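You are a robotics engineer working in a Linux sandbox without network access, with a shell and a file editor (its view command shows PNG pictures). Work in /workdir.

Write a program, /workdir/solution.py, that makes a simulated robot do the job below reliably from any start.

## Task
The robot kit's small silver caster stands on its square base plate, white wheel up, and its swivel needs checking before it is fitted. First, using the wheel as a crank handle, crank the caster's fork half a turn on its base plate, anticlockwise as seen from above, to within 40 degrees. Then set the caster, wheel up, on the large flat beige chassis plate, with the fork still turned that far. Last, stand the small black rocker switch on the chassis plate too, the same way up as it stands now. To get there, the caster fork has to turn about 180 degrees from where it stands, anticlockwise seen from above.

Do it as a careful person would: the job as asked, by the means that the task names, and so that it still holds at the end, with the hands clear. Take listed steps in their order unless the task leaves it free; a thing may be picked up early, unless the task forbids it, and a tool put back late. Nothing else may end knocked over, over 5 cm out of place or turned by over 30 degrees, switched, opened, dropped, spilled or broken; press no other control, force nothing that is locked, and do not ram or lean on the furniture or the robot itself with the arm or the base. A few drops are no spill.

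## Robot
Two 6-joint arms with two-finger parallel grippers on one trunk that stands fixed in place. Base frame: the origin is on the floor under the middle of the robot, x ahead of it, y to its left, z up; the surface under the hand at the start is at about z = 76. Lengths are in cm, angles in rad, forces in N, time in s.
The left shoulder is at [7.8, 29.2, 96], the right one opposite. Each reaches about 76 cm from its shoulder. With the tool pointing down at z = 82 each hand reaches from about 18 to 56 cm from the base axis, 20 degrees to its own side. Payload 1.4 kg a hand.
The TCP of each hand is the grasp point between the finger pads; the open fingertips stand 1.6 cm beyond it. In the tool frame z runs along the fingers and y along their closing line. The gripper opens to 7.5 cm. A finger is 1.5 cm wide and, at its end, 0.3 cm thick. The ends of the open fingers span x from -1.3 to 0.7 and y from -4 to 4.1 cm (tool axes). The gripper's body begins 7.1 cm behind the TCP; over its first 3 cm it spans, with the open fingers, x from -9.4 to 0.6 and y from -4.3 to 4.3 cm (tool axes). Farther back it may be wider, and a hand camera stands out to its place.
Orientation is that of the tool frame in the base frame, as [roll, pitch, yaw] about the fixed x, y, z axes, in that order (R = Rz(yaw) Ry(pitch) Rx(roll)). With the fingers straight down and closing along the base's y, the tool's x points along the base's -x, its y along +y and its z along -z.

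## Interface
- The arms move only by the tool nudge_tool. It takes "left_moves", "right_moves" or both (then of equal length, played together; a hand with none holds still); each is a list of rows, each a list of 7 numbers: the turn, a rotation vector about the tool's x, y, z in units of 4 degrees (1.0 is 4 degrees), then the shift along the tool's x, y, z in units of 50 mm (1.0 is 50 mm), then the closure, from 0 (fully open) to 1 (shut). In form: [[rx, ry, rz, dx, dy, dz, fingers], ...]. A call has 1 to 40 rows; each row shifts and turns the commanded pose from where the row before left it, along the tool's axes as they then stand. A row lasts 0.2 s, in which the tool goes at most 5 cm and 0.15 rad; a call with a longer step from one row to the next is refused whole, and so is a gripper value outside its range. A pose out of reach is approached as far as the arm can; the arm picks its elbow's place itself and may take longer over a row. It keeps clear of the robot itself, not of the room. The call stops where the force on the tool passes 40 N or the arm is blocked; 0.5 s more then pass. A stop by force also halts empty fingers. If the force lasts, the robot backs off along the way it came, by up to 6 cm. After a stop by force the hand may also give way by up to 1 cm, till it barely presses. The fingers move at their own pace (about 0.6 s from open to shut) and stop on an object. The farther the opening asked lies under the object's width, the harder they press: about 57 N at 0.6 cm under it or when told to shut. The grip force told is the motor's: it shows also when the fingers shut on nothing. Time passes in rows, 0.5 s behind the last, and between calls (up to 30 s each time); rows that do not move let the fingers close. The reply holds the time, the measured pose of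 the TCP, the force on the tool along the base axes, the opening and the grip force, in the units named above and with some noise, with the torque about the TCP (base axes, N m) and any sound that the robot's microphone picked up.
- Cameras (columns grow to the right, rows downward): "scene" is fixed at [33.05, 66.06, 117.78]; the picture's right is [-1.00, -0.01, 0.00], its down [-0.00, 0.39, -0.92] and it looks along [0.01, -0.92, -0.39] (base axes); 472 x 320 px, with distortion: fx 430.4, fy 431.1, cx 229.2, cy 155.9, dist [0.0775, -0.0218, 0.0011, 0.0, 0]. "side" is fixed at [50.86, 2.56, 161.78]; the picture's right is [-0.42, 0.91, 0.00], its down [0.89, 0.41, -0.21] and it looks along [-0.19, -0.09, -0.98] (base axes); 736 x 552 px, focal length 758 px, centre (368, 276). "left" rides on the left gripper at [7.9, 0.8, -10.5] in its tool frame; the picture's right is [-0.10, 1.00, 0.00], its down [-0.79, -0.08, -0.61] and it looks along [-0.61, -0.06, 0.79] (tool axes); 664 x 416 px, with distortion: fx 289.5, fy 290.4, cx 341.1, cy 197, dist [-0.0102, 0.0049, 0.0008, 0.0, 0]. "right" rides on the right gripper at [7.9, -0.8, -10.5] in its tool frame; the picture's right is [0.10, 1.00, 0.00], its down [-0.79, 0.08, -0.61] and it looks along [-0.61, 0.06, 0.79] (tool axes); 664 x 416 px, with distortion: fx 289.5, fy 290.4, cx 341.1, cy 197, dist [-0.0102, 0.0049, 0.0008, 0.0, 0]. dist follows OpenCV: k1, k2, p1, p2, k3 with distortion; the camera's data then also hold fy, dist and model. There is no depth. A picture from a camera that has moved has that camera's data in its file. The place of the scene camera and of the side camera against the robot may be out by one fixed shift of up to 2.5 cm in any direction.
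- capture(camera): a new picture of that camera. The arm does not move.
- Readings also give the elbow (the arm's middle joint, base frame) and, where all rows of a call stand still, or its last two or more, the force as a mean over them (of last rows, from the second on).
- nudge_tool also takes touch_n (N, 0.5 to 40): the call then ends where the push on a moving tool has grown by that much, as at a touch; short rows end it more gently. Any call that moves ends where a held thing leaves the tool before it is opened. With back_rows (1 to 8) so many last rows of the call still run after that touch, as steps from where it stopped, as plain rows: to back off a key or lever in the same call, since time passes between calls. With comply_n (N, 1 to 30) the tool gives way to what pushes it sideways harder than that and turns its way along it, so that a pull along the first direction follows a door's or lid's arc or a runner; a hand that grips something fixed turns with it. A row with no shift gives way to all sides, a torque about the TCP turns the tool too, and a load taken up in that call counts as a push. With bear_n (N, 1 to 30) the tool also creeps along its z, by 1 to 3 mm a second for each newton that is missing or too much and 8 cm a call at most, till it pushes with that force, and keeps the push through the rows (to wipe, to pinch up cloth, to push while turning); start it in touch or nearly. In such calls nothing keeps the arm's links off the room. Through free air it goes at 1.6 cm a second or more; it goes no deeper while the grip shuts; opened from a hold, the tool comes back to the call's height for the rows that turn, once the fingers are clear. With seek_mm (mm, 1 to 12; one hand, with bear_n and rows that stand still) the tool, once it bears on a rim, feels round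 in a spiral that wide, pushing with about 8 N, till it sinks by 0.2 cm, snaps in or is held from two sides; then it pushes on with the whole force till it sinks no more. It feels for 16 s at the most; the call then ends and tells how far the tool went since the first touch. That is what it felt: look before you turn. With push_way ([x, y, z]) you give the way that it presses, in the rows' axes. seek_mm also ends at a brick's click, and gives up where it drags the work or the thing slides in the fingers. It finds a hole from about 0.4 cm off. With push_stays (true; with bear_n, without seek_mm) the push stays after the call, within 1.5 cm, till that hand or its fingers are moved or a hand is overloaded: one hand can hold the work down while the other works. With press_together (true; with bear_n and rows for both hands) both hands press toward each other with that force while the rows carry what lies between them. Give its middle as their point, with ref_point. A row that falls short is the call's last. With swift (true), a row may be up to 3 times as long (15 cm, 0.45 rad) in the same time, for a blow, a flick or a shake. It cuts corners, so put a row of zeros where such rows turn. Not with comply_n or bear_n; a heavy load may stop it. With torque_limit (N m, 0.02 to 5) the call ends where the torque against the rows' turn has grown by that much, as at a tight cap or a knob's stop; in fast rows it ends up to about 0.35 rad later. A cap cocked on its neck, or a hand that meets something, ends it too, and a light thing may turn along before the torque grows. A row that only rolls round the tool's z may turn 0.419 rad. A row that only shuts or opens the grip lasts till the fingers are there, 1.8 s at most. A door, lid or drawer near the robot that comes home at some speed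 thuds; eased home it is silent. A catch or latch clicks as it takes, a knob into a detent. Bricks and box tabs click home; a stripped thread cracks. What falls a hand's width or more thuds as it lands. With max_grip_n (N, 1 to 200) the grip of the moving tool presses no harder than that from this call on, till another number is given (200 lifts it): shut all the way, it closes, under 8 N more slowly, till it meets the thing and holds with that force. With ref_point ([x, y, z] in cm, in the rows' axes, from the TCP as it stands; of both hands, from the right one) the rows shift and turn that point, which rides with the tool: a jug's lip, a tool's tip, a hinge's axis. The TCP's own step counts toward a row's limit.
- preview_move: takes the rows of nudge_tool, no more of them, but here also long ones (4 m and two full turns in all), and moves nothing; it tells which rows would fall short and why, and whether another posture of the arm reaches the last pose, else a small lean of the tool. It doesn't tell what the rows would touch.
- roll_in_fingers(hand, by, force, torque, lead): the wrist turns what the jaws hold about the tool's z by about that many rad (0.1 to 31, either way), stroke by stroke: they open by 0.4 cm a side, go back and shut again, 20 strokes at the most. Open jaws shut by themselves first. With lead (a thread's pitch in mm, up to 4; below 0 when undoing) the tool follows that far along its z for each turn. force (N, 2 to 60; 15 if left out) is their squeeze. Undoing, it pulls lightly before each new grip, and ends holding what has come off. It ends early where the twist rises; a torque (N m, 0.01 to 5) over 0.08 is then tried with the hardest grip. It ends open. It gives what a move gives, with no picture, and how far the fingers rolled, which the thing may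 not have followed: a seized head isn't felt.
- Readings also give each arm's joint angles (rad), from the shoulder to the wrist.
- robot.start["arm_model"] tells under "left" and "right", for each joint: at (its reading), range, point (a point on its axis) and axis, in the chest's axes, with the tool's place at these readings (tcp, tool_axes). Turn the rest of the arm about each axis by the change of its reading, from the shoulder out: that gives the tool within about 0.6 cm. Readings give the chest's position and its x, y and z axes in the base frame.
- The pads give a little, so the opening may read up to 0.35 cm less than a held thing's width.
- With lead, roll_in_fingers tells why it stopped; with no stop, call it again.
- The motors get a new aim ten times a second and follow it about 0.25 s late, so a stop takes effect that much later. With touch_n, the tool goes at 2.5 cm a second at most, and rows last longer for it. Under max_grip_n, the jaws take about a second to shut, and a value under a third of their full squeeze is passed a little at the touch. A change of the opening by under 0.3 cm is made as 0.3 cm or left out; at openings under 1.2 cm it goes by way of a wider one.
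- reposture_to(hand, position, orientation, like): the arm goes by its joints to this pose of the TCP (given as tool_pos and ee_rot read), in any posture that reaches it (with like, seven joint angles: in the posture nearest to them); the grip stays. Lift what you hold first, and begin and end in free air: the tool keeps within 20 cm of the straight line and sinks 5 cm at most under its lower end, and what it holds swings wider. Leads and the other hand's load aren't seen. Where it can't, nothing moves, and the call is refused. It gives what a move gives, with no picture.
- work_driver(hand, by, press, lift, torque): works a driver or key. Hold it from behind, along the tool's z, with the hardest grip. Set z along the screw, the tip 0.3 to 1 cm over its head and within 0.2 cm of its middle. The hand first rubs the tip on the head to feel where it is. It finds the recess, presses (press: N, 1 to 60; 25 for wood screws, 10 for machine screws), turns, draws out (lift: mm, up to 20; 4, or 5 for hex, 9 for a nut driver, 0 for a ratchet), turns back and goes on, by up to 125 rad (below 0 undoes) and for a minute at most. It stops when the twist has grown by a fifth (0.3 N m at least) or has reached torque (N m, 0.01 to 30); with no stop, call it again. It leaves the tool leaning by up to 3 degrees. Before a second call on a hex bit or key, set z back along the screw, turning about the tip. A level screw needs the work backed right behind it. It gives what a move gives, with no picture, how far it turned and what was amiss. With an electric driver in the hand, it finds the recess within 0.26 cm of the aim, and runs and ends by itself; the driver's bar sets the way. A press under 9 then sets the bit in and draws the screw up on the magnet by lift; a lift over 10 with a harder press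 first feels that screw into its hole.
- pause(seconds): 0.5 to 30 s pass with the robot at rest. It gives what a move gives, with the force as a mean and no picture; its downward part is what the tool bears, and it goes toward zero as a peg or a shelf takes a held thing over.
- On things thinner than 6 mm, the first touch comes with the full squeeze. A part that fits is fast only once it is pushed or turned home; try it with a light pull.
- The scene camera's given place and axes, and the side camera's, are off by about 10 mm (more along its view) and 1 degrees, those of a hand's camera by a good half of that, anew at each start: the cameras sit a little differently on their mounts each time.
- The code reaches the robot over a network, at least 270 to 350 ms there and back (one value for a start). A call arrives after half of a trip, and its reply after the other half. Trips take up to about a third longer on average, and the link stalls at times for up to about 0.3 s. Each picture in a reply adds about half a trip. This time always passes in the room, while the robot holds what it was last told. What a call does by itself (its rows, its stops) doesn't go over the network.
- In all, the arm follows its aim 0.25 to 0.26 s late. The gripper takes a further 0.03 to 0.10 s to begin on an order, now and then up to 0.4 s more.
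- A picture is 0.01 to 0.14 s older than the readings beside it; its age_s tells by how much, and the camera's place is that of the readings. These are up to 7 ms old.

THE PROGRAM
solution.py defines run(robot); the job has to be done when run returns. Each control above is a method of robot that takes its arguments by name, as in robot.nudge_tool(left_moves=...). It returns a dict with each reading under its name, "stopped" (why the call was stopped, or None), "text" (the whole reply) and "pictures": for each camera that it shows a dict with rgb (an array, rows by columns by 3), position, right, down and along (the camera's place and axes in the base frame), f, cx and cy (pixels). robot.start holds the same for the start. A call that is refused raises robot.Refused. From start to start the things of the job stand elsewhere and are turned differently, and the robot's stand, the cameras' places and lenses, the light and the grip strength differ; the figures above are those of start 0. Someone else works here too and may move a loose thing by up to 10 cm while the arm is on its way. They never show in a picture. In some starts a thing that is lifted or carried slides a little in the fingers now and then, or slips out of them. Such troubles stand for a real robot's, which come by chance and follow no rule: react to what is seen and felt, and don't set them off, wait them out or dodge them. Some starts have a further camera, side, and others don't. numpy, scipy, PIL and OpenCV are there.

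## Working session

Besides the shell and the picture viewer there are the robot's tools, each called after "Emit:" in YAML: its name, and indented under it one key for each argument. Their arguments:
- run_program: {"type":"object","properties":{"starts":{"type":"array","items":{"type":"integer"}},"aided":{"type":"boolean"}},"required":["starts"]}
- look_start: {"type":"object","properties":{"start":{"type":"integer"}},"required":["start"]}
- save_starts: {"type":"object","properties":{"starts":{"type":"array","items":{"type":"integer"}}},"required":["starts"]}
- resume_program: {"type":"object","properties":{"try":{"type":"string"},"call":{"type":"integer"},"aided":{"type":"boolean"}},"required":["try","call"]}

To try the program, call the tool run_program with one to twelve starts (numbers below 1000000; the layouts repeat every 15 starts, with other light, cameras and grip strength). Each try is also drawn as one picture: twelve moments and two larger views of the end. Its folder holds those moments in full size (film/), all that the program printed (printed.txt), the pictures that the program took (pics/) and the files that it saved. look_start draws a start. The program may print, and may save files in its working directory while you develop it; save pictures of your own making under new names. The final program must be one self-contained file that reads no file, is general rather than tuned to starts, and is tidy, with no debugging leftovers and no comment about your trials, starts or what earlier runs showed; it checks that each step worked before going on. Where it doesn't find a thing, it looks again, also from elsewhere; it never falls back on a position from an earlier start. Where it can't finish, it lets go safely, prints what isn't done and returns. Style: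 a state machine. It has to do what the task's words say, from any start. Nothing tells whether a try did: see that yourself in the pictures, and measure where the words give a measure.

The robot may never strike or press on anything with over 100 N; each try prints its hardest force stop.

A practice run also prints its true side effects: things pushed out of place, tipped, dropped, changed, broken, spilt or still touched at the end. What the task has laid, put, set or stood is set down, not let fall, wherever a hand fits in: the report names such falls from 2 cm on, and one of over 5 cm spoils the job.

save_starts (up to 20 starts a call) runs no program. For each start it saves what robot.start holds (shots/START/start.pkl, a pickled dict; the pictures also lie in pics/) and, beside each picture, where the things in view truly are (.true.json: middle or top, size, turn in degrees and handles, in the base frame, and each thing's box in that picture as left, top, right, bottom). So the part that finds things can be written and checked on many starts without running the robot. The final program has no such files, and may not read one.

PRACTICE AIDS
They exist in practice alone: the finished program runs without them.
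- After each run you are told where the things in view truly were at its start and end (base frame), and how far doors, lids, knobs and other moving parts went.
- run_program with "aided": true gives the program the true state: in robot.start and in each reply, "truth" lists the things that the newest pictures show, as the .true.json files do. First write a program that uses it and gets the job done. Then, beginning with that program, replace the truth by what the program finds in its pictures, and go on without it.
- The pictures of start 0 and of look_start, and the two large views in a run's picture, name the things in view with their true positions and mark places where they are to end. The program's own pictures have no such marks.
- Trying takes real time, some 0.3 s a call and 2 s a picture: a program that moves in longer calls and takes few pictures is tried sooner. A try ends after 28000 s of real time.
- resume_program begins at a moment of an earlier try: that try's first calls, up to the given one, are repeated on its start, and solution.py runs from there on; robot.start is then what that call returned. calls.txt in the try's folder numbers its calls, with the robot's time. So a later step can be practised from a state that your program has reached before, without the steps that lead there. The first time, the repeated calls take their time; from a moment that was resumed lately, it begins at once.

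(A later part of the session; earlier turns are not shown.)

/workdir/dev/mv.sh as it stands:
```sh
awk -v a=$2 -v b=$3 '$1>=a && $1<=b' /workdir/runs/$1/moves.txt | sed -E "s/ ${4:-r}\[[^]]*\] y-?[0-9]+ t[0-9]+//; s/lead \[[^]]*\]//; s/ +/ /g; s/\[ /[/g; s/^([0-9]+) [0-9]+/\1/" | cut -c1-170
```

Emit:
run_program:
  starts: [122,123,124,125,126,127,128,129,130,131,132,133]
  aided: true

```text
start 122: the program ran to its end; ended at 600 s after 371 calls; force stops 0; side effects: none; picture: runs/021_start122/film.png
truly, at the start (base frame, cm): caster fork middle [58.9, 14.2, 76.7], turned to -0.0 degrees (shut 0.0, open 360.0); caster middle [59.0, 14.1, 76.1], turned 70.0 degrees; chassis plate middle [46.2, -17.8, 76.1], turned 27.0 degrees; rocker switch middle [49.3, 12.2, 76.7], turned -148.0 degrees; rocker middle [49.3, 12.2, 77.5], turned to 11.0 degrees (shut 11.0, open -11.0); caster wheel middle [57.8, 15.0, 78.0], turned to 0.0 degrees (shut 0.0, open 360.0); battery clip middle [69.0, 31.2, 76.3], turned -95.0 degrees; test key middle [70.6, 10.6, 78.3], slid to -0.0 (shut 0.0, open 0.3); battery lead middle [68.6, 34.8, 76.2]; cell tester middle [72.5, 13.2, 77.6], turned -90.0 degrees; steel parts dish middle [70.0, -8.5, 78.1], turned -90.0 degrees; ribbon end middle [72.7, 27.2, 76.3], turned to -0.0 degrees (shut 0.0, open 75.0); ribbon end middle [72.8, 28.7, 76.3], turned to -0.0 degrees (shut 0.0, open 75.0); barrel plug middle [71.4, 37.5, 76.4], turned -89.0 degrees
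truly, at the end (base frame, cm): caster fork middle [44.5, -18.8, 77.0], turned to 197.1 degrees (shut 0.0, open 360.0); caster middle [44.4, -18.8, 76.4], turned 52.0 degrees; chassis plate middle [46.2, -17.8, 76.1], turned 27.0 degrees; rocker switch middle [50.8, -15.2, 77.0], turned -148.0 degrees; pliers middle [51.8, -51.7, 76.8], turned -20.0 degrees; caster wheel middle [45.6, -19.7, 78.4], turned to 602.1 degrees (shut 0.0, open 360.0); sponge middle [46.0, -66.0, 77.6]; rocker middle [50.8, -15.2, 77.8], turned to 11.0 degrees (shut 11.0, open -11.0); battery lead middle [68.6, 34.8, 76.2]; kitchen scale tare button middle [55.4, -70.5, 77.9], slid to -0.0 (shut 0.0, open 0.2); battery clip middle [69.0, 31.2, 76.3], turned -95.0 degrees; 9 volt battery middle [70.7, 42.3, 76.8], turned -90.0 degrees; AA battery middle [70.3, 46.2, 76.7], turned 0.0 degrees; AA battery middle [70.3, 47.7, 76.7], turned 0.0 degrees; AA battery middle [70.3, 49.1, 76.7], turned 0.0 degrees; solder reel middle [72.2, -37.6, 77.3], turned -90.0 degrees
truly, parts that move: caster fork turns from 0 (shut) to 360 (open) degrees: -0 at the start, -0 to 197.1 on the way, 197.1 at the end; rocker turns from 11 (shut) to -11 (open) degrees: 11 at the start, 11 to 11 on the way, 11 at the end; caster wheel turns from 0 (shut) to 360 (open) degrees: 0 at the start, 0 to 893.1 on the way, 602.1 at the end; test key slides from 0 (shut) to 3 (open) mm: -0 at the start, -0 to -0 on the way, -0 at the end; ribbon end turns from 0 (shut) to 75 (open) degrees: -0 at the start, -0 to -0 on the way, -0 at the end; ribbon end turns from 0 (shut) to 75 (open) degrees: -0 at the start, -0 to -0 on the way, -0 at the end; sprung contact slides from 0 (shut) to 3 (open) mm: 0 at the start, 0 to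 0 on the way, 0 at the end; ribbon span turns from 0 (shut) to 75 (open) degrees: -0.8 at the start, -0.8 to -0.8 on the way, -0.8 at the end
SURVEY MAKE_ROOM (l20) SB: the left arm has lost what it held; MAKE_ROOM (l20) CRANK 21 (l0) CRANK 67 (l0) CRANK 125 (l0) CASTER (l15) CASTER (r0) SB: the right arm has lost what it held; CASTER (r5) SWITCH (l10) SWITCH (r15) CHECK Done: the fork is turned by 196 degrees; both parts stand on the plate. cpu 43

start 123: the program ran to its end; ended at 735 s after 422 calls; force stops 0; side effects: none; picture: runs/021_start123/film.png
truly, at the start (base frame, cm): caster fork middle [50.5, -9.0, 76.7], turned to -0.0 degrees (shut 0.0, open 360.0); caster middle [50.4, -8.9, 76.1], turned -125.0 degrees; chassis plate middle [47.0, -19.6, 76.1], turned -1.0 degrees; rocker switch middle [52.6, -3.2, 76.7], turned 15.0 degrees; caster wheel middle [51.3, -10.1, 78.0], turned to 0.0 degrees (shut 0.0, open 360.0); rocker middle [52.6, -3.2, 77.5], turned to 11.0 degrees (shut 11.0, open -11.0); wire offcut middle [68.8, -13.2, 77.5], turned -104.0 degrees; wire offcut middle [70.0, -13.5, 77.5], turned -92.0 degrees; steel parts dish middle [70.0, -13.5, 78.1], turned -90.0 degrees; pliers middle [51.8, -56.8, 76.8], turned -20.0 degrees; wire offcut middle [71.2, -13.8, 77.5], turned -80.0 degrees; soldering tile middle [71.5, -31.5, 76.3], turned -88.0 degrees
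truly, at the end (base frame, cm): caster fork middle [45.4, -19.5, 77.0], turned to 178.2 degrees (shut 0.0, open 360.0); caster middle [45.3, -19.6, 76.4], turned -167.0 degrees; chassis plate middle [46.9, -19.7, 76.1], turned -2.0 degrees; rocker switch middle [52.5, -20.2, 77.0], turned 10.0 degrees; caster wheel middle [45.5, -18.1, 78.3], turned to -253.6 degrees (shut 0.0, open 360.0); pliers middle [51.8, -56.8, 76.8], turned -20.0 degrees; rocker middle [52.5, -20.2, 77.8], turned to 11.0 degrees (shut 11.0, open -11.0); sponge middle [46.0, -71.0, 77.6]; battery lead middle [68.6, 29.8, 76.2]; AA battery middle [70.3, 41.2, 76.7], turned 0.0 degrees; AA battery middle [70.3, 42.6, 76.7], turned 0.0 degrees; AA battery middle [70.3, 44.1, 76.7], turned 0.0 degrees; 9 volt battery middle [70.7, 37.3, 76.8], turned -90.0 degrees; AA battery middle [70.3, 45.5, 76.7], turned 0.0 degrees; red lead middle [69.7, 50.8, 77.1]; solder reel middle [72.2, -42.6, 77.3], turned -90.0 degrees
truly, parts that move: caster fork turns from 0 (shut) to 360 (open) degrees: -0 at the start, -52.1 to 180.3 on the way, 178.2 at the end; caster wheel turns from 0 (shut) to 360 (open) degrees: 0 at the start, -255.3 to 4.4 on the way, -253.6 at the end; rocker turns from 11 (shut) to -11 (open) degrees: 11 at the start, 11 to 11 on the way, 11 at the end; sprung contact slides from 0 (shut) to 3 (open) mm: 0 at the start, 0 to 0 on the way, 0 at the end; test key slides from 0 (shut) to 3 (open) mm: -0 at the start, -0 to -0 on the way, -0 at the end; ribbon end turns from 0 (shut) to 75 (open) degrees: -0 at the start, -0 to -0 on the way, -0 at the end; ribbon end turns from 0 (shut) to 75 (open) degrees: -0 at the start, -0 to -0 on the way, -0 at the end; ribbon span turns from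 0 (shut) to 75 (open) degrees: -0.8 at the start, -0.8 to -0.8 on the way, -0.8 at the end
SURVEY CRANK 0 (r10) SB: the caster is not where it was; SURVEY MAKE_ROOM (r25) SB: the right arm has lost what it held; MAKE_ROOM (r25) CRANK -53 (r5) CRANK 11 (r5) CRANK 66 (r5) CRANK 125 (r5) CASTER (r10) SWITCH (r20) ? RAISE_SWITCH (r-37S) SWITCH (r15) CHECK Done: the fork is turned by 177 degrees; both parts stand on the plate. cpu 80

start 124: the program ran to its end; ended at 385 s after 220 calls; force stops 0; side effects: none; picture: runs/021_start124/film.png
truly, at the start (base frame, cm): caster fork middle [42.2, 5.9, 76.7], turned to -0.0 degrees (shut 0.0, open 360.0); caster middle [42.3, 6.0, 76.1], turned 171.0 degrees; chassis plate middle [44.6, -20.4, 76.1], turned 105.0 degrees; rocker switch middle [48.1, 0.5, 76.7], turned 136.0 degrees; caster wheel middle [41.6, 4.6, 78.0], turned to 0.0 degrees (shut 0.0, open 360.0); rocker middle [48.1, 0.5, 77.5], turned to 11.0 degrees (shut 11.0, open -11.0); wire offcut middle [63.8, -13.2, 77.5], turned -104.0 degrees; wire offcut middle [65.0, -13.5, 77.5], turned -92.0 degrees; steel parts dish middle [65.0, -13.5, 78.1], turned -90.0 degrees; wire offcut middle [66.2, -13.8, 77.5], turned -80.0 degrees; soldering tile middle [66.5, -31.5, 76.3], turned -88.0 degrees; sprung contact middle [65.0, 11.2, 78.9], slid to 0.0 (shut 0.0, open 0.3); test key middle [65.6, 5.6, 78.3], slid to -0.0 (shut 0.0, open 0.3); battery clip middle [64.0, 26.2, 76.3], turned -95.0 degrees; cross screwdriver middle [70.0, -0.5, 77.5], turned -4.0 degrees; battery lead middle [63.6, 29.8, 76.2]
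truly, at the end (base frame, cm): caster fork middle [45.9, -21.6, 77.0], turned to 185.3 degrees (shut 0.0, open 360.0); caster middle [45.8, -21.7, 76.4], turned 163.0 degrees; chassis plate middle [44.6, -20.4, 76.1], turned 105.0 degrees; rocker switch middle [43.5, -14.7, 77.0], turned -178.0 degrees; pliers middle [46.8, -56.8, 76.8], turned -20.0 degrees; caster wheel middle [46.6, -20.4, 78.4], turned to -14.9 degrees (shut 0.0, open 360.0); rocker middle [43.4, -14.7, 77.8], turned to 11.0 degrees (shut 11.0, open -11.0); sponge middle [41.0, -71.0, 77.6]; battery lead middle [63.6, 29.8, 76.2]; solder reel middle [67.2, -42.6, 77.3], turned -90.0 degrees; soldering tile middle [66.5, -31.5, 76.3], turned -88.0 degrees; battery clip middle [64.0, 26.2, 76.3], turned -95.0 degrees; barrel plug middle [66.4, 32.5, 76.4], turned -89.0 degrees; servo plug middle [68.8, 30.8, 76.1], turned -80.0 degrees; ribbon end middle [67.8, 23.7, 76.3], turned to -0.0 degrees (shut 0.0, open 75.0); kitchen scale tare button middle [50.4, -75.5, 77.9], slid to -0.0 (shut 0.0, open 0.2)
truly, parts that move: caster fork turns from 0 (shut) to 360 (open) degrees: -0 at the start, -0 to 185.3 on the way, 185.3 at the end; caster wheel turns from 0 (shut) to 360 (open) degrees: 0 at the start, -15 to 1.8 on the way, -14.9 at the end; rocker turns from 11 (shut) to -11 (open) degrees: 11 at the start, 11 to 11 on the way, 11 at the end; sprung contact slides from 0 (shut) to 3 (open) mm: 0 at the start, 0 to 0 on the way, 0 at the end; test key slides from 0 (shut) to 3 (open) mm: -0 at the start, -0 to -0 on the way, -0 at the end; ribbon end turns from 0 (shut) to 75 (open) degrees: -0 at the start, -0 to -0 on the way, -0 at the end; ribbon end turns from 0 (shut) to 75 (open)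 degrees: -0 at the start, -0 to -0 on the way, -0 at the end; ribbon end turns from 0 (shut) to 75 (open) degrees: -0 at the start, -0 to -0 on the way, -0 at the end
SURVEY CRANK 0 (l5) CRANK 62 (l0) CRANK 121 (l5) CASTER (r15) SWITCH (r5) SB: the switch needs another grip; SWITCH (r15) CHECK Done: the fork is turned by 188 degrees; both parts stand on the plate. cpu 30

start 125: the program ran to its end; ended at 394 s after 239 calls; force stops 0; side effects: none; picture: runs/021_start125/film.png
truly, at the start (base frame, cm): caster fork middle [54.9, -0.8, 76.7], turned to -0.0 degrees (shut 0.0, open 360.0); caster middle [54.8, -0.8, 76.1], turned -75.0 degrees; chassis plate middle [46.2, -18.7, 76.1], turned 157.0 degrees; rocker switch middle [38.8, 10.4, 76.7], turned 19.0 degrees; rocker middle [38.8, 10.4, 77.5], turned to 11.0 degrees (shut 11.0, open -11.0); caster wheel middle [56.3, -0.9, 78.0], turned to 0.0 degrees (shut 0.0, open 360.0); sprung contact middle [70.0, 11.2, 78.9], slid to 0.0 (shut 0.0, open 0.3); steel parts dish middle [70.0, -13.5, 78.1], turned -90.0 degrees; battery clip middle [69.0, 26.2, 76.3], turned -95.0 degrees; test key middle [70.6, 5.6, 78.3], slid to -0.0 (shut 0.0, open 0.3); battery lead middle [68.6, 29.8, 76.2]; cell tester middle [72.5, 8.2, 77.6], turned -90.0 degrees; ribbon end middle [72.7, 22.2, 76.3], turned to -0.0 degrees (shut 0.0, open 75.0); ribbon end middle [72.8, 23.7, 76.3], turned to -0.0 degrees (shut 0.0, open 75.0); soldering tile middle [71.5, -31.5, 76.3], turned -88.0 degrees; barrel plug middle [71.4, 32.5, 76.4], turned -89.0 degrees
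truly, at the end (base frame, cm): caster fork middle [48.4, -19.3, 77.0], turned to 184.5 degrees (shut 0.0, open 360.0); caster middle [48.5, -19.3, 76.4], turned -79.0 degrees; chassis plate middle [46.2, -18.7, 76.1], turned 157.0 degrees; rocker switch middle [40.9, -16.7, 77.0], turned 19.0 degrees; rocker middle [40.9, -16.6, 77.8], turned to 11.0 degrees (shut 11.0, open -11.0); caster wheel middle [47.0, -19.2, 78.4], turned to -44.4 degrees (shut 0.0, open 360.0); pliers middle [51.8, -56.8, 76.8], turned -20.0 degrees; sponge middle [46.0, -71.0, 77.6]; AA battery middle [70.3, 41.2, 76.7], turned 0.0 degrees; AA battery middle [70.3, 42.6, 76.7], turned 0.0 degrees; battery lead middle [68.6, 29.8, 76.2]; AA battery middle [70.3, 44.1, 76.7], turned 0.0 degrees; AA battery middle [70.3, 45.5, 76.7], turned 0.0 degrees; 9 volt battery middle [70.7, 37.3, 76.8], turned -90.0 degrees; red lead middle [69.7, 50.8, 77.1]; battery clip middle [69.0, 26.2, 76.3], turned -95.0 degrees
truly, parts that move: caster fork turns from 0 (shut) to 360 (open) degrees: -0 at the start, -1.4 to 184.7 on the way, 184.5 at the end; rocker turns from 11 (shut) to -11 (open) degrees: 11 at the start, 11 to 11 on the way, 11 at the end; caster wheel turns from 0 (shut) to 360 (open) degrees: 0 at the start, -105.9 to 0.5 on the way, -44.4 at the end; sprung contact slides from 0 (shut) to 3 (open) mm: 0 at the start, 0 to 0 on the way, 0 at the end; test key slides from 0 (shut) to 3 (open) mm: -0 at the start, -0 to -0 on the way, -0 at the end; ribbon end turns from 0 (shut) to 75 (open) degrees: -0 at the start, -0 to -0 on the way, -0 at the end; ribbon end turns from 0 (shut) to 75 (open) degrees: -0 at the start, -0 to -0 on the way, -0 at the end; ribbon span turns from 0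 (shut) to 75 (open) degrees: -0.8 at the start, -0.8 to -0.8 on the way, -0.8 at the end
SURVEY MAKE_ROOM (r30) CRANK -1 (r0) CRANK 61 (r5) CRANK 117 (r5) CASTER (r5) SWITCH (r15) CHECK Done: the fork is turned by 182 degrees; both parts stand on the plate. cpu 29

start 126: the program ran to its end; ended at 480 s after 270 calls; force stops 0; side effects: none; picture: runs/021_start126/film.png
truly, at the start (base frame, cm): caster fork middle [46.6, 11.2, 76.7], turned to -0.0 degrees (shut 0.0, open 360.0); caster middle [46.6, 11.1, 76.1], turned 35.0 degrees; chassis plate middle [47.3, -11.9, 76.1], turned 83.0 degrees; rocker switch middle [47.1, 5.7, 76.7], turned -70.0 degrees; caster wheel middle [46.1, 12.5, 78.0], turned to 0.0 degrees (shut 0.0, open 360.0); rocker middle [47.1, 5.7, 77.5], turned to 11.0 degrees (shut 11.0, open -11.0); sprung contact middle [65.0, 16.2, 78.9], slid to 0.0 (shut 0.0, open 0.3); test key middle [65.6, 10.6, 78.3], slid to -0.0 (shut 0.0, open 0.3); battery clip middle [64.0, 31.2, 76.3], turned -95.0 degrees; cell tester middle [67.5, 13.2, 77.6], turned -90.0 degrees; battery lead middle [63.6, 34.8, 76.2]; ribbon end middle [67.7, 27.2, 76.3], turned to -0.0 degrees (shut 0.0, open 75.0); ribbon end middle [67.8, 28.7, 76.3], turned to -0.0 degrees (shut 0.0, open 75.0); cross screwdriver middle [70.0, 4.5, 77.5], turned -4.0 degrees; ribbon span middle [70.6, 27.8, 76.4], turned to -0.8 degrees (shut 0.0, open 75.0); barrel plug middle [66.4, 37.5, 76.4], turned -89.0 degrees
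truly, at the end (base frame, cm): caster fork middle [47.5, -14.2, 77.0], turned to 187.0 degrees (shut 0.0, open 360.0); caster middle [47.5, -14.1, 76.4], turned -9.0 degrees; chassis plate middle [47.4, -12.0, 76.1], turned 83.0 degrees; rocker switch middle [48.2, -6.1, 77.0], turned -54.0 degrees; pliers middle [46.8, -51.8, 76.8], turned -20.0 degrees; sponge middle [41.0, -66.0, 77.6]; caster wheel middle [47.1, -15.5, 78.4], turned to 215.5 degrees (shut 0.0, open 360.0); battery lead middle [63.6, 34.8, 76.2]; battery clip middle [64.0, 31.2, 76.3], turned -95.0 degrees; kitchen scale tare button middle [50.4, -70.5, 77.9], slid to -0.0 (shut 0.0, open 0.2); solder reel middle [67.2, -37.6, 77.3], turned -90.0 degrees; kitchen scale middle [59.0, -65.0, 76.9], turned -90.0 degrees; servo plug middle [68.8, 35.8, 76.1], turned -80.0 degrees; rocker middle [48.3, -6.2, 77.8], turned to 11.0 degrees (shut 11.0, open -11.0); soldering tile middle [66.5, -26.5, 76.3], turned -88.0 degrees; ribbon end middle [67.8, 28.7, 76.3], turned to -0.0 degrees (shut 0.0, open 75.0)
truly, parts that move: caster fork turns from 0 (shut) to 360 (open) degrees: -0 at the start, -29.7 to 199.1 on the way, 187 at the end; caster wheel turns from 0 (shut) to 360 (open) degrees: 0 at the start, -24.3 to 215.5 on the way, 215.5 at the end; rocker turns from 11 (shut) to -11 (open) degrees: 11 at the start, 11 to 11 on the way, 11 at the end; sprung contact slides from 0 (shut) to 3 (open) mm: 0 at the start, 0 to 0 on the way, 0 at the end; test key slides from 0 (shut) to 3 (open) mm: -0 at the start, -0 to -0 on the way, -0 at the end; ribbon end turns from 0 (shut) to 75 (open) degrees: -0 at the start, -0 to -0 on the way, -0 at the end; ribbon end turns from 0 (shut) to 75 (open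) degrees: -0 at the start, -0 to -0 on the way, -0 at the end; ribbon span turns from 0 (shut) to 75 (open) degrees: -0.8 at the start, -0.8 to -0.8 on the way, -0.8 at the end
SURVEY MAKE_ROOM (l5) SB: the caster has been moved; CRANK -27 (l0) CRANK 28 (l0) CRANK 73 (l0) CRANK 127 (l0) CASTER (r15) SB: the right arm has lost what it held; CASTER (r10) SWITCH (l25) CHECK Done: the fork is turned by 189 degrees; both parts stand on the plate. cpu 47

start 127: the program ran to its end; ended at 585 s after 338 calls; force stops 0; side effects: none; picture: runs/021_start127/film.png
truly, at the start (base frame, cm): caster fork middle [60.4, 20.9, 76.7], turned to -0.0 degrees (shut 0.0, open 360.0); caster middle [60.5, 20.8, 76.1], turned 44.0 degrees; chassis plate middle [48.8, -21.4, 76.1], turned -122.0 degrees; rocker switch middle [41.9, 12.7, 76.7], turned 49.0 degrees; rocker middle [41.9, 12.7, 77.5], turned to 11.0 degrees (shut 11.0, open -11.0); caster wheel middle [59.8, 22.1, 78.0], turned to 0.0 degrees (shut 0.0, open 360.0); sprung contact middle [70.0, 16.2, 78.9], slid to 0.0 (shut 0.0, open 0.3); battery clip middle [69.0, 31.2, 76.3], turned -95.0 degrees; battery lead middle [68.6, 34.8, 76.2]; test key middle [70.6, 10.6, 78.3], slid to -0.0 (shut 0.0, open 0.3)
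truly, at the end (base frame, cm): caster fork middle [50.4, -19.9, 77.0], turned to 185.9 degrees (shut 0.0, open 360.0); caster middle [50.4, -19.7, 76.4], turned -8.0 degrees; chassis plate middle [48.8, -21.4, 76.1], turned -122.0 degrees; rocker switch middle [46.0, -26.4, 77.0], turned 49.0 degrees; rocker middle [46.0, -26.4, 77.8], turned to 11.0 degrees (shut 11.0, open -11.0); pliers middle [51.8, -51.8, 76.8], turned -20.0 degrees; caster wheel middle [49.9, -21.2, 78.3], turned to 382.4 degrees (shut 0.0, open 360.0); sponge middle [46.0, -66.0, 77.6]; battery lead middle [68.6, 34.8, 76.2]; kitchen scale tare button middle [55.4, -70.5, 77.9], slid to -0.0 (shut 0.0, open 0.2); battery clip middle [69.0, 31.2, 76.3], turned -95.0 degrees; 9 volt battery middle [70.7, 42.3, 76.8], turned -90.0 degrees; AA battery middle [70.3, 46.2, 76.7], turned 0.0 degrees; AA battery middle [70.3, 47.6, 76.7], turned 0.0 degrees; AA battery middle [70.3, 49.1, 76.7], turned 0.0 degrees; solder reel middle [72.2, -37.6, 77.3], turned -90.0 degrees
truly, parts that move: caster fork turns from 0 (shut) to 360 (open) degrees: -0 at the start, -24.2 to 195.7 on the way, 185.9 at the end; rocker turns from 11 (shut) to -11 (open) degrees: 11 at the start, 11 to 11 on the way, 11 at the end; caster wheel turns from 0 (shut) to 360 (open) degrees: 0 at the start, -1.3 to 422.5 on the way, 382.4 at the end; sprung contact slides from 0 (shut) to 3 (open) mm: 0 at the start, 0 to 0 on the way, 0 at the end; test key slides from 0 (shut) to 3 (open) mm: -0 at the start, -0 to -0 on the way, -0 at the end; ribbon end turns from 0 (shut) to 75 (open) degrees: -0 at the start, -0 to -0 on the way, -0 at the end; ribbon end turns from 0 (shut) to 75 (open) degrees: -0 at the start, -0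 to -0 on the way, -0 at the end; ribbon span turns from 0 (shut) to 75 (open) degrees: -0.8 at the start, -0.8 to -0.8 on the way, -0.8 at the end
SURVEY CRANK 0 (l20) SB: the caster is not where it was; SURVEY CRANK -28 (l5) SB: the left fingers closed to 1.78 cm instead of 2.4 cm; ? CRANK 41 (l5) SB: the left fingers closed to 1.88 cm instead of 2.4 cm; CRANK 90 (l0) CRANK 140 (l5) CASTER (l5) CASTER (r10) SB: the right arm has lost what it held; CASTER (r10) SWITCH (r20) CHECK Done: the fork is turned by 184 degrees; both parts stand on the plate. cpu 52

start 128: the program ran to its end; ended at 369 s after 209 calls; force stops 0; side effects: none; picture: runs/021_start128/film.png
truly, at the start (base frame, cm): caster fork middle [38.1, 10.3, 76.7], turned to -0.0 degrees (shut 0.0, open 360.0); caster middle [38.2, 10.2, 76.1], turned 39.0 degrees; chassis plate middle [41.9, -13.6, 76.1], turned -120.0 degrees; rocker switch middle [51.6, 1.2, 76.7], turned 110.0 degrees; caster wheel middle [37.6, 11.6, 78.0], turned to 0.0 degrees (shut 0.0, open 360.0); rocker middle [51.6, 1.2, 77.5], turned to 11.0 degrees (shut 11.0, open -11.0); wire offcut middle [63.8, -8.2, 77.5], turned -104.0 degrees; sprung contact middle [65.0, 16.2, 78.9], slid to 0.0 (shut 0.0, open 0.3); wire offcut middle [65.0, -8.5, 77.5], turned -92.0 degrees; steel parts dish middle [65.0, -8.5, 78.1], turned -90.0 degrees; test key middle [65.6, 10.6, 78.3], slid to -0.0 (shut 0.0, open 0.3); wire offcut middle [66.2, -8.8, 77.5], turned -80.0 degrees; cell tester middle [67.5, 13.2, 77.6], turned -90.0 degrees; battery clip middle [64.0, 31.2, 76.3], turned -95.0 degrees; soldering tile middle [66.5, -26.5, 76.3], turned -88.0 degrees; cross screwdriver middle [70.0, 4.5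, 77.5], turned -4.0 degrees
truly, at the end (base frame, cm): caster fork middle [43.1, -11.7, 77.0], turned to 176.0 degrees (shut 0.0, open 360.0); caster middle [43.1, -11.5, 76.4], turned 28.0 degrees; chassis plate middle [41.8, -13.6, 76.1], turned -120.0 degrees; rocker switch middle [39.2, -18.9, 77.0], turned 115.0 degrees; pliers middle [46.8, -51.8, 76.8], turned -20.0 degrees; rocker middle [39.2, -18.9, 77.8], turned to 11.0 degrees (shut 11.0, open -11.0); sponge middle [41.0, -66.0, 77.6]; caster wheel middle [43.3, -13.0, 78.4], turned to 345.1 degrees (shut 0.0, open 360.0); AA battery middle [65.3, 49.1, 76.7], turned 0.0 degrees; solder reel middle [67.2, -37.6, 77.3], turned -90.0 degrees; AA battery middle [65.3, 50.5, 76.7], turned 0.0 degrees; kitchen scale tare button middle [50.4, -70.5, 77.9], slid to -0.0 (shut 0.0, open 0.2); red lead middle [64.7, 55.8, 77.1]; kitchen scale middle [59.0, -65.0, 76.9], turned -90.0 degrees; soldering tile middle [66.5, -26.5, 76.3], turned -88.0 degrees; battery holder middle [65.3, 56.3, 76.7], turned -90.0 degrees
truly, parts that move: caster fork turns from 0 (shut) to 360 (open) degrees: -0 at the start, -0.3 to 180 on the way, 176 at the end; caster wheel turns from 0 (shut) to 360 (open) degrees: 0 at the start, 0 to 346.5 on the way, 345.1 at the end; rocker turns from 11 (shut) to -11 (open) degrees: 11 at the start, 11 to 11 on the way, 11 at the end; sprung contact slides from 0 (shut) to 3 (open) mm: 0 at the start, 0 to 0 on the way, 0 at the end; test key slides from 0 (shut) to 3 (open) mm: -0 at the start, -0 to -0 on the way, -0 at the end; ribbon end turns from 0 (shut) to 75 (open) degrees: -0 at the start, -0 to -0 on the way, -0 at the end; ribbon end turns from 0 (shut) to 75 (open) degrees: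 -0 at the start, -0 to -0 on the way, -0 at the end; ribbon span turns from 0 (shut) to 75 (open) degrees: -0.8 at the start, -0.8 to -0.8 on the way, -0.8 at the end
SURVEY CRANK 0 (l0) CRANK 52 (l0) CRANK 116 (l0) CASTER (r15) SWITCH (r20) ? CHECK Done: the fork is turned by 175 degrees; both parts stand on the plate. cpu 32

start 129: the program ran to its end; ended at 453 s after 265 calls; force stops 0; side effects: none; picture: runs/021_start129/film.png
truly, at the start (base frame, cm): caster fork middle [50.2, 7.2, 76.7], turned to -0.0 degrees (shut 0.0, open 360.0); caster middle [50.1, 7.3, 76.1], turned -96.0 degrees; chassis plate middle [53.0, -12.7, 76.1], turned -90.0 degrees; rocker switch middle [43.8, -4.9, 76.7], turned 144.0 degrees; rocker middle [43.8, -4.9, 77.5], turned to 11.0 degrees (shut 11.0, open -11.0); caster wheel middle [51.5, 6.7, 78.0], turned to 0.0 degrees (shut 0.0, open 360.0); steel parts dish middle [70.0, -8.5, 78.1], turned -90.0 degrees; soldering tile middle [71.5, -26.5, 76.3], turned -88.0 degrees; pliers middle [51.8, -51.8, 76.8], turned -20.0 degrees
truly, at the end (base frame, cm): caster fork middle [53.2, -9.4, 77.0], turned to 186.3 degrees (shut 0.0, open 360.0); caster middle [53.3, -9.5, 76.4], turned -124.0 degrees; chassis plate middle [53.0, -12.8, 76.1], turned -90.0 degrees; rocker switch middle [52.7, -18.5, 77.0], turned 159.0 degrees; pliers middle [51.8, -51.8, 76.8], turned -20.0 degrees; rocker middle [52.7, -18.5, 77.8], turned to 11.0 degrees (shut 11.0, open -11.0); sponge middle [46.0, -66.0, 77.6]; caster wheel middle [52.2, -8.4, 78.4], turned to 276.9 degrees (shut 0.0, open 360.0); battery lead middle [68.6, 34.8, 76.2]; kitchen scale tare button middle [55.4, -70.5, 77.9], slid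 to -0.0 (shut 0.0, open 0.2); battery clip middle [69.0, 31.2, 76.3], turned -95.0 degrees; 9 volt battery middle [70.7, 42.3, 76.8], turned -90.0 degrees; AA battery middle [70.3, 46.2, 76.7], turned 0.0 degrees; AA battery middle [70.3, 47.6, 76.7], turned 0.0 degrees; AA battery middle [70.3, 49.1, 76.7], turned 0.0 degrees; AA battery middle [70.3, 50.5, 76.7], turned 0.0 degrees
truly, parts that move: caster fork turns from 0 (shut) to 360 (open) degrees: -0 at the start, -0.2 to 186.3 on the way, 186.3 at the end; rocker turns from 11 (shut) to -11 (open) degrees: 11 at the start, 11 to 11 on the way, 11 at the end; caster wheel turns from 0 (shut) to 360 (open) degrees: 0 at the start, -164.2 to 277 on the way, 276.9 at the end; sprung contact slides from 0 (shut) to 3 (open) mm: 0 at the start, 0 to 0 on the way, 0 at the end; test key slides from 0 (shut) to 3 (open) mm: -0 at the start, -0 to -0 on the way, -0 at the end; ribbon end turns from 0 (shut) to 75 (open) degrees: -0 at the start, -0 to -0 on the way, -0 at the end; ribbon end turns from 0 (shut) to 75 (open) degrees: -0 at the start, -0 to -0 on the way, -0 at the end; ribbon span turns from 0 (shut) to 75 (open) degrees: -0.8 at the start, -0.8 to -0.8 on the way, -0.8 at the end
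SURVEY MAKE_ROOM (l20) CRANK 2 (l0) CRANK 49 (l0) CRANK 84 (l0) CRANK 125 (l0) CASTER (l30) SWITCH (r15) CHECK Done: the fork is turned by 184 degrees; both parts stand on the plate. cpu 37

start 130: the program ran to its end; ended at 425 s after 237 calls; force stops 0; side effects: none; picture: runs/021_start130/film.png
truly, at the start (base frame, cm): caster fork middle [45.9, 21.7, 76.7], turned to -0.0 degrees (shut 0.0, open 360.0); caster middle [45.8, 21.8, 76.1], turned -121.0 degrees; chassis plate middle [42.1, -14.6, 76.1], turned 108.0 degrees; rocker switch middle [40.0, 6.9, 76.7], turned 32.0 degrees; caster wheel middle [46.8, 20.7, 78.0], turned to 0.0 degrees (shut 0.0, open 360.0); rocker middle [40.0, 6.9, 77.5], turned to 11.0 degrees (shut 11.0, open -11.0); sprung contact middle [65.0, 16.2, 78.9], slid to 0.0 (shut 0.0, open 0.3); wire offcut middle [63.8, -8.2, 77.5], turned -104.0 degrees; test key middle [65.6, 10.6, 78.3], slid to -0.0 (shut 0.0, open 0.3); battery clip middle [64.0, 31.2, 76.3], turned -95.0 degrees; steel parts dish middle [65.0, -8.5, 78.1], turned -90.0 degrees; battery lead middle [63.6, 34.8, 76.2]; cell tester middle [67.5, 13.2, 77.6], turned -90.0 degrees; ribbon end middle [67.7, 27.2, 76.3], turned to -0.0 degrees (shut 0.0, open 75.0); ribbon end middle [67.8, 28.7, 76.3], turned to -0.0 degrees (shut 0.0, open 75.0); barrel plug middle [66.4, 37.5, 76.4], turned -89.0 degrees
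truly, at the end (base frame, cm): caster fork middle [44.2, -20.0, 77.0], turned to 179.1 degrees (shut 0.0, open 360.0); caster middle [44.3, -20.1, 76.4], turned -122.0 degrees; chassis plate middle [42.1, -14.6, 76.1], turned 108.0 degrees; rocker switch middle [40.4, -9.2, 77.0], turned 31.0 degrees; pliers middle [46.8, -51.7, 76.8], turned -20.0 degrees; caster wheel middle [43.3, -19.0, 78.4], turned to 199.8 degrees (shut 0.0, open 360.0); sponge middle [41.0, -66.0, 77.6]; rocker middle [40.4, -9.2, 77.8], turned to 11.0 degrees (shut 11.0, open -11.0); battery lead middle [63.6, 34.8, 76.2]; battery clip middle [64.0, 31.2, 76.3], turned -95.0 degrees; 9 volt battery middle [65.7, 42.3, 76.8], turned -90.0 degrees; AA battery middle [65.3, 46.2, 76.7], turned 0.0 degrees; AA battery middle [65.3, 47.7, 76.7], turned 0.0 degrees; solder reel middle [67.2, -37.6, 77.3], turned -90.0 degrees; AA battery middle [65.3, 49.1, 76.7], turned 0.0 degrees; kitchen scale tare button middle [50.4, -70.5, 77.9], slid to -0.0 (shut 0.0, open 0.2)
truly, parts that move: caster fork turns from 0 (shut) to 360 (open) degrees: -0 at the start, -0 to 181.8 on the way, 179.1 at the end; caster wheel turns from 0 (shut) to 360 (open) degrees: 0 at the start, -0.7 to 200.6 on the way, 199.8 at the end; rocker turns from 11 (shut) to -11 (open) degrees: 11 at the start, 11 to 11 on the way, 11 at the end; sprung contact slides from 0 (shut) to 3 (open) mm: 0 at the start, 0 to 0 on the way, 0 at the end; test key slides from 0 (shut) to 3 (open) mm: -0 at the start, -0 to -0 on the way, -0 at the end; ribbon end turns from 0 (shut) to 75 (open) degrees: -0 at the start, -0 to -0 on the way, -0 at the end; ribbon end turns from 0 (shut) to 75 (open) degrees: -0 at the start, -0 to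 -0 on the way, -0 at the end; ribbon end turns from 0 (shut) to 75 (open) degrees: -0 at the start, -0 to -0 on the way, -0 at the end
SURVEY CRANK 0 (l0) CRANK 47 (l0) CRANK 89 (l0) CRANK 133 (l0) CASTER (l30) SWITCH (r15) CHECK Done: the fork is turned by 176 degrees; both parts stand on the plate. cpu 32

start 131: the program ran to its end; ended at 371 s after 215 calls; force stops 0; side effects: none; picture: runs/021_start131/film.png
truly, at the start (base frame, cm): caster fork middle [37.0, 11.8, 76.7], turned to -0.0 degrees (shut 0.0, open 360.0); caster middle [37.1, 11.9, 76.1], turned 168.0 degrees; chassis plate middle [45.4, -20.3, 76.1], turned 178.0 degrees; rocker switch middle [35.9, -5.2, 76.7], turned 65.0 degrees; caster wheel middle [36.4, 10.6, 78.0], turned to 0.0 degrees (shut 0.0, open 360.0); rocker middle [35.9, -5.2, 77.5], turned to 11.0 degrees (shut 11.0, open -11.0); sprung contact middle [65.0, 11.2, 78.9], slid to 0.0 (shut 0.0, open 0.3); wire offcut middle [63.8, -13.2, 77.5], turned -104.0 degrees; wire offcut middle [65.0, -13.5, 77.5], turned -92.0 degrees; steel parts dish middle [65.0, -13.5, 78.1], turned -90.0 degrees; test key middle [65.6, 5.6, 78.3], slid to -0.0 (shut 0.0, open 0.3); wire offcut middle [66.2, -13.8, 77.5], turned -80.0 degrees; battery clip middle [64.0, 26.2, 76.3], turned -95.0 degrees; battery lead middle [63.6, 29.8, 76.2]; cell tester middle [67.5, 8.2, 77.6], turned -90.0 degrees
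truly, at the end (base frame, cm): caster fork middle [49.9, -20.4, 77.0], turned to 181.8 degrees (shut 0.0, open 360.0); caster middle [49.8, -20.5, 76.4], turned 162.0 degrees; chassis plate middle [45.4, -20.3, 76.1], turned 178.0 degrees; rocker switch middle [39.4, -20.2, 77.0], turned 65.0 degrees; rocker middle [39.4, -20.2, 77.8], turned to 11.0 degrees (shut 11.0, open -11.0); pliers middle [46.8, -56.8, 76.8], turned -20.0 degrees; caster wheel middle [50.6, -19.2, 78.4], turned to -387.4 degrees (shut 0.0, open 360.0); sponge middle [41.0, -71.0, 77.6]; solder reel middle [67.2, -42.6, 77.3], turned -90.0 degrees; soldering tile middle [66.5, -31.5, 76.3], turned -88.0 degrees; battery clip middle [64.0, 26.2, 76.3], turned -95.0 degrees; servo plug middle [68.8, 30.8, 76.1], turned -80.0 degrees; kitchen scale tare button middle [50.4, -75.5, 77.9], slid to -0.0 (shut 0.0, open 0.2); ribbon end middle [67.8, 23.7, 76.3], turned to -0.0 degrees (shut 0.0, open 75.0); kitchen scale middle [59.0, -70.0, 76.9], turned -90.0 degrees; ribbon end middle [67.7, 22.2, 76.3], turned to -0.0 degrees (shut 0.0, open 75.0)
truly, parts that move: caster fork turns from 0 (shut) to 360 (open) degrees: -0 at the start, -1.7 to 183.1 on the way, 181.8 at the end; caster wheel turns from 0 (shut) to 360 (open) degrees: 0 at the start, -390.6 to 105.5 on the way, -387.4 at the end; rocker turns from 11 (shut) to -11 (open) degrees: 11 at the start, 11 to 11 on the way, 11 at the end; sprung contact slides from 0 (shut) to 3 (open) mm: 0 at the start, 0 to 0 on the way, 0 at the end; test key slides from 0 (shut) to 3 (open) mm: -0 at the start, -0 to -0 on the way, -0 at the end; ribbon end turns from 0 (shut) to 75 (open) degrees: -0 at the start, -0 to -0 on the way, -0 at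 the end; ribbon end turns from 0 (shut) to 75 (open) degrees: -0 at the start, -0 to -0 on the way, -0 at the end; ribbon span turns from 0 (shut) to 75 (open) degrees: -0.8 at the start, -0.8 to -0.8 on the way, -0.8 at the end
SURVEY CRANK 0 (l0) SB: the caster has been moved; CRANK 0 (l0) CRANK 61 (l0) CRANK 119 (l0) CASTER (r15) SWITCH (r0) CHECK Done: the fork is turned by 183 degrees; both parts stand on the plate. cpu 32

start 132: the program ran to its end; ended at 668 s after 363 calls; force stops 0; side effects: none; picture: runs/021_start132/film.png
truly, at the start (base frame, cm): caster fork middle [65.9, 5.7, 76.7], turned to -0.0 degrees (shut 0.0, open 360.0); caster middle [66.0, 5.7, 76.1], turned 88.0 degrees; chassis plate middle [57.4, -8.5, 76.1], turned -86.0 degrees; rocker switch middle [44.0, -3.2, 76.7], turned -89.0 degrees; rocker middle [44.0, -3.2, 77.5], turned to 11.0 degrees (shut 11.0, open -11.0); caster wheel middle [64.6, 6.2, 78.0], turned to 0.0 degrees (shut 0.0, open 360.0); sprung contact middle [75.0, 16.2, 78.9], slid to 0.0 (shut 0.0, open 0.3); test key middle [75.6, 10.6, 78.3], slid to -0.0 (shut 0.0, open 0.3); cell tester middle [77.5, 13.2, 77.6], turned -90.0 degrees; battery clip middle [74.0, 31.2, 76.3], turned -95.0 degrees
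truly, at the end (base frame, cm): caster fork middle [58.0, -6.0, 77.0], turned to 201.2 degrees (shut 0.0, open 360.0); caster middle [58.1, -5.9, 76.4], turned -65.0 degrees; chassis plate middle [57.4, -8.5, 76.1], turned -86.0 degrees; rocker switch middle [58.2, -14.3, 77.0], turned -149.0 degrees; pliers middle [56.8, -51.8, 76.8], turned -20.0 degrees; sponge middle [51.0, -66.0, 77.6]; rocker middle [58.2, -14.3, 77.8], turned to 11.0 degrees (shut 11.0, open -11.0); caster wheel middle [56.8, -6.7, 78.4], turned to 228.1 degrees (shut 0.0, open 360.0)
truly, parts that move: caster fork turns from 0 (shut) to 360 (open) degrees: -0 at the start, -25.2 to 201.6 on the way, 201.2 at the end; rocker turns from 11 (shut) to -11 (open) degrees: 11 at the start, 11 to 11 on the way, 11 at the end; caster wheel turns from 0 (shut) to 360 (open) degrees: 0 at the start, -0.5 to 642.9 on the way, 228.1 at the end; sprung contact slides from 0 (shut) to 3 (open) mm: 0 at the start, 0 to 0 on the way, 0 at the end; test key slides from 0 (shut) to 3 (open) mm: -0 at the start, -0 to -0 on the way, -0 at the end; ribbon end turns from 0 (shut) to 75 (open) degrees: -0 at the start, -0 to -0 on the way, -0 at the end; ribbon end turns from 0 (shut) to 75 (open) degrees: -0 at the start, -0 to -0 on the way, -0 at the end; servo dial turns from -120 (shut) to 120 (open) degrees: -120 at the start, -120 to -120 on the way, -120 at the end
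SURVEY MAKE_ROOM (l40) SB: the left arm has lost what it held; MAKE_ROOM (l30) CRANK -15 (l0) CRANK 37 (l5) CRANK 95 (l5) CRANK 141 (l0) CASTER (l15) CASTER (r25) SWITCH (r20) CHECK Done: the fork is turned by 198 degrees; both parts stand on the plate. cpu 77

start 133: the program ran to its end; ended at 401 s after 232 calls; force stops 0; side effects: none; picture: runs/021_start133/film.png
truly, at the start (base frame, cm): caster fork middle [53.1, 16.7, 76.7], turned to -0.0 degrees (shut 0.0, open 360.0); caster middle [53.0, 16.8, 76.1], turned -120.0 degrees; chassis plate middle [50.4, -11.4, 76.1], turned -72.0 degrees; rocker switch middle [42.0, 9.4, 76.7], turned 7.0 degrees; rocker middle [42.0, 9.4, 77.5], turned to 11.0 degrees (shut 11.0, open -11.0); caster wheel middle [54.0, 15.7, 78.0], turned to 0.0 degrees (shut 0.0, open 360.0); battery clip middle [69.0, 26.2, 76.3], turned -95.0 degrees; battery lead middle [68.6, 29.8, 76.2]; wire offcut middle [68.8, -13.2, 77.5], turned -104.0 degrees; sprung contact middle [70.0, 11.2, 78.9], slid to 0.0 (shut 0.0, open 0.3); wire offcut middle [70.0, -13.5, 77.5], turned -92.0 degrees; steel parts dish middle [70.0, -13.5, 78.1], turned -90.0 degrees; wire offcut middle [71.2, -13.8, 77.5], turned -80.0 degrees; barrel plug middle [71.4, 32.5, 76.4], turned -89.0 degrees; ribbon end middle [72.7, 22.2, 76.3], turned to -0.0 degrees (shut 0.0, open 75.0); ribbon end middle [72.8, 23.7, 76.3], turned to -0.0 degrees (shut 0.0, open 75.0)
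truly, at the end (base frame, cm): caster fork middle [49.8, -8.0, 77.0], turned to 177.0 degrees (shut 0.0, open 360.0); caster middle [49.9, -8.1, 76.4], turned -104.0 degrees; chassis plate middle [50.4, -11.4, 76.1], turned -72.0 degrees; rocker switch middle [52.2, -17.4, 77.0], turned 7.0 degrees; pliers middle [51.8, -56.8, 76.8], turned -20.0 degrees; rocker middle [52.2, -17.4, 77.8], turned to 11.0 degrees (shut 11.0, open -11.0); sponge middle [46.0, -71.0, 77.6]; caster wheel middle [48.7, -7.2, 78.4], turned to 191.9 degrees (shut 0.0, open 360.0); battery lead middle [68.6, 29.8, 76.2]; solder reel middle [72.2, -42.6, 77.3], turned -90.0 degrees; battery clip middle [69.0, 26.2, 76.3], turned -95.0 degrees; soldering tile middle [71.5, -31.5, 76.3], turned -88.0 degrees; barrel plug middle [71.4, 32.5, 76.4], turned -89.0 degrees
truly, parts that move: caster fork turns from 0 (shut) to 360 (open) degrees: -0 at the start, -0.7 to 178.1 on the way, 177 at the end; rocker turns from 11 (shut) to -11 (open) degrees: 11 at the start, 11 to 11 on the way, 11 at the end; caster wheel turns from 0 (shut) to 360 (open) degrees: 0 at the start, -108.1 to 194.3 on the way, 191.9 at the end; sprung contact slides from 0 (shut) to 3 (open) mm: 0 at the start, 0 to 0 on the way, 0 at the end; ribbon end turns from 0 (shut) to 75 (open) degrees: -0 at the start, -0 to -0 on the way, -0 at the end; ribbon end turns from 0 (shut) to 75 (open) degrees: -0 at the start, -0 to -0 on the way, -0 at the end; test key slides from 0 (shut) to 3 (open) mm: -0 at the start, -0 to -0 on the way, -0 at the end; ribbon span turns from 0 (shut) to 75 (open) degrees: -0.8 at the start, -0.8 to -0.7 on the way, -0.8 at the end
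SURVEY CRANK 0 (l10) CRANK 49 (l10) CRANK 84 (l10) CRANK 119 (l10) CASTER (l25) SWITCH (r20) CHECK Done: the fork is turned by 178 degrees; both parts stand on the plate. cpu 30
```

```bash
cd /workdir && for s in 122 123 126 127 132; do for n in $(grep "has lost" runs/021_start$s/log.txt | sed -E 's/\[([0-9]+)\].*/\1/'); do echo "== $s $n"; sh dev/mv.sh 021_start$s $((n-4)) $((n+2)) r | sed -E 's/err \[[^]]*\] //; s/rot \[[^]]*\] //; s/F \[[^]]*\] //' | cut -c1-130; done; done
```

```text
== 122 41
37 l grip<grasp pos [57.93 14.41 79.43] gap 1.86 c[59.1, 14.2, 76.2] y72 t3 f2 
38 l steer<carry pos [57.91 14.42 79.48] gap 1.86 c[59.1, 14.2, 76.2] y72 t3 f3 
39 l steer<carry pos [57.44 14.53 79.58] gap 1.86 c[58.6, 14.3, 76.2] y65 t3 f10 
40 l steer<carry pos [57.31 14.6 81. ] gap 1.61 c[58.2, 14.5, 76.1] y61 t0 f11 
41 l steer<convey pos [57.44 14.49 81.17] gap 1.31 c[56.9, 15.3, 76.1] y52 t0 f19 stopped in row 1 (left hand): 
42 l get_clear<run pos [57.44 14.5 81.17] gap 1.31 c[56.9, 15.3, 76.1] y52 t0 f19 
43 l open<let_go pos [57.45 14.53 81.17] gap 3.91 c[56.9, 15.3, 76.1] y52 t0 f19 
== 122 228
224 r steer<convey pos [43.52 -3.42 80.72] gap 1.87 c[42.1, -1.6, 78.5] y53 t1 f180 
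225 r steer<convey pos [43.58 -5.54 80.74] gap 1.87 c[42.2, -3.7, 78.5] y53 t1 f180 
226 r steer<convey pos [43.89 -7.63 80.82] gap 1.87 c[42.6, -5.8, 78.6] y53 t0 f180 
227 r steer<convey pos [43.99 -9.48 80.9 ] gap 1.87 c[42.7, -7.7, 78.7] y53 t0 f180 
228 r steer<convey pos [44.07 -11.32 81.07] gap 1.36 c[43.2, -10.3, 76.1] y51 t0 f195 stopped in row 3 (right h
229 r get_clear<run pos [44.07 -11.32 81.07] gap 1.36 c[43.2, -10.3, 76.1] y51 t0 f195 
230 r open<let_go pos [44.08 -11.34 81.07] gap 3.96 c[43.2, -10.3, 76.1] y51 t0 f195 
== 123 69
65 r grip<grasp pos [58. -10.36 78.76] gap 1.88 c[58.9, -9.2, 76.2] y-180 t0 f-22 
66 r grip<grasp pos [58. -10.35 78.76] gap 1.88 c[58.9, -9.1, 76.2] y-180 t0 f-22 
67 r steer<carry pos [57.69 -10.44 78.76] gap 1.88 c[58.6, -9.2, 76.2] y-180 t1 f-22 
68 r steer<carry pos [57.67 -10.49 79.55] gap 1.88 c[58.5, -9.3, 76.9] y-180 t2 f-22 
69 r steer<carry pos [58.08 -10.3 81.29] gap 1.3 c[58.8, -9.3, 76.1] y-178 t0 f-42 stopped in row 3 (right hand
70 r get_clear<run pos [58.11 -10.35 81.29] gap 1.3 c[58.8, -9.3, 76.1] y-178 t0 f-42 
71 r open<let_go pos [58.11 -10.34 81.28] gap 3.9 c[58.8, -9.3, 76.1] y-178 t0 f-42 
== 126 157
153 r steer<convey pos [39.84 3.5 80.95] gap 1.85 c[39.5, 5.5, 78.4] y6 t1 f188 
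154 r steer<convey pos [40.5 1.63 80.96] gap 1.85 c[40.2, 3.6, 78.4] y6 t2 f188 
155 r steer<convey pos [41.24 -0.12 80.96] gap 1.85 c[41.0, 1.9, 78.4] y6 t2 f188 
156 r steer<convey pos [41.88 -2.05 80.92] gap 1.85 c[41.6, -0.1, 78.4] y6 t2 f188 
157 r steer<convey pos [42.37 -3.61 81.18] gap 1.26 c[42.4, -1.9, 76.3] y-15 t6 f199 stopped in row 3 (right hand):
158 r get_clear<run pos [42.37 -3.6 81.18] gap 1.26 c[42.4, -1.9, 76.3] y-15 t6 f199 
159 r open<let_go pos [42.36 -3.59 81.18] gap 3.85 c[42.4, -1.9, 76.3] y-15 t6 f199 
== 127 216
212 r steer<carry pos [40.55 0.07 78.89] gap 1.88 c[41.8, 1.1, 76.1] y-25 t0 f185 
213 r steer<carry pos [40.46 0.02 79.6 ] gap 1.88 c[41.7, 1.0, 76.8] y-25 t1 f185 
214 r steer<carry pos [40.43 0.01 80.47] gap 1.88 c[41.7, 1.0, 77.7] y-26 t1 f185 
215 r steer<convey pos [41.53 -1.1 81.3 ] gap 1.88 c[42.7, 0.0, 78.5] y-25 t0 f185 
216 r steer<convey pos [41.8 -3.24 81.09] gap 1.49 c[42.8, -2.2, 76.1] y-19 t0 f196 stopped in row 4 (right ha
217 r get_clear<run pos [41.8 -3.24 81.09] gap 1.49 c[42.8, -2.2, 76.1] y-19 t0 f196 
218 r open<let_go pos [41.79 -3.22 81.09] gap 4.09 c[42.8, -2.2, 76.1] y-19 t0 f196 
== 132 49
45 l steer<convey pos [61.38 4.17 80.11] gap 1.87 c[63.1, 3.1, 78.0] y86 t3 f-6 
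46 l steer<convey pos [59.96 3.12 80.18] gap 1.87 c[61.6, 1.9, 78.1] y85 t4 f-6 
47 l steer<convey pos [58.67 1.65 80.34] gap 1.87 c[60.3, 0.5, 78.2] y84 t4 f-6 
48 l steer<convey pos [57.26 0.46 80.22] gap 1.87 c[58.9, -0.7, 78.0] y83 t4 f-6 
49 l steer<convey pos [55.81 -0.61 80.51] gap 1.3 c[56.6, -1.4, 76.4] y87 t0 f-14 stopped in row 3 (left hand): the
50 l get_clear<run pos [55.81 -0.61 80.51] gap 1.3 c[56.6, -1.4, 76.4] y87 t0 f-14 
51 l open<let_go pos [55.82 -0.6 80.51] gap 3.89 c[56.6, -1.4, 76.4] y87 t0 f-14 
```

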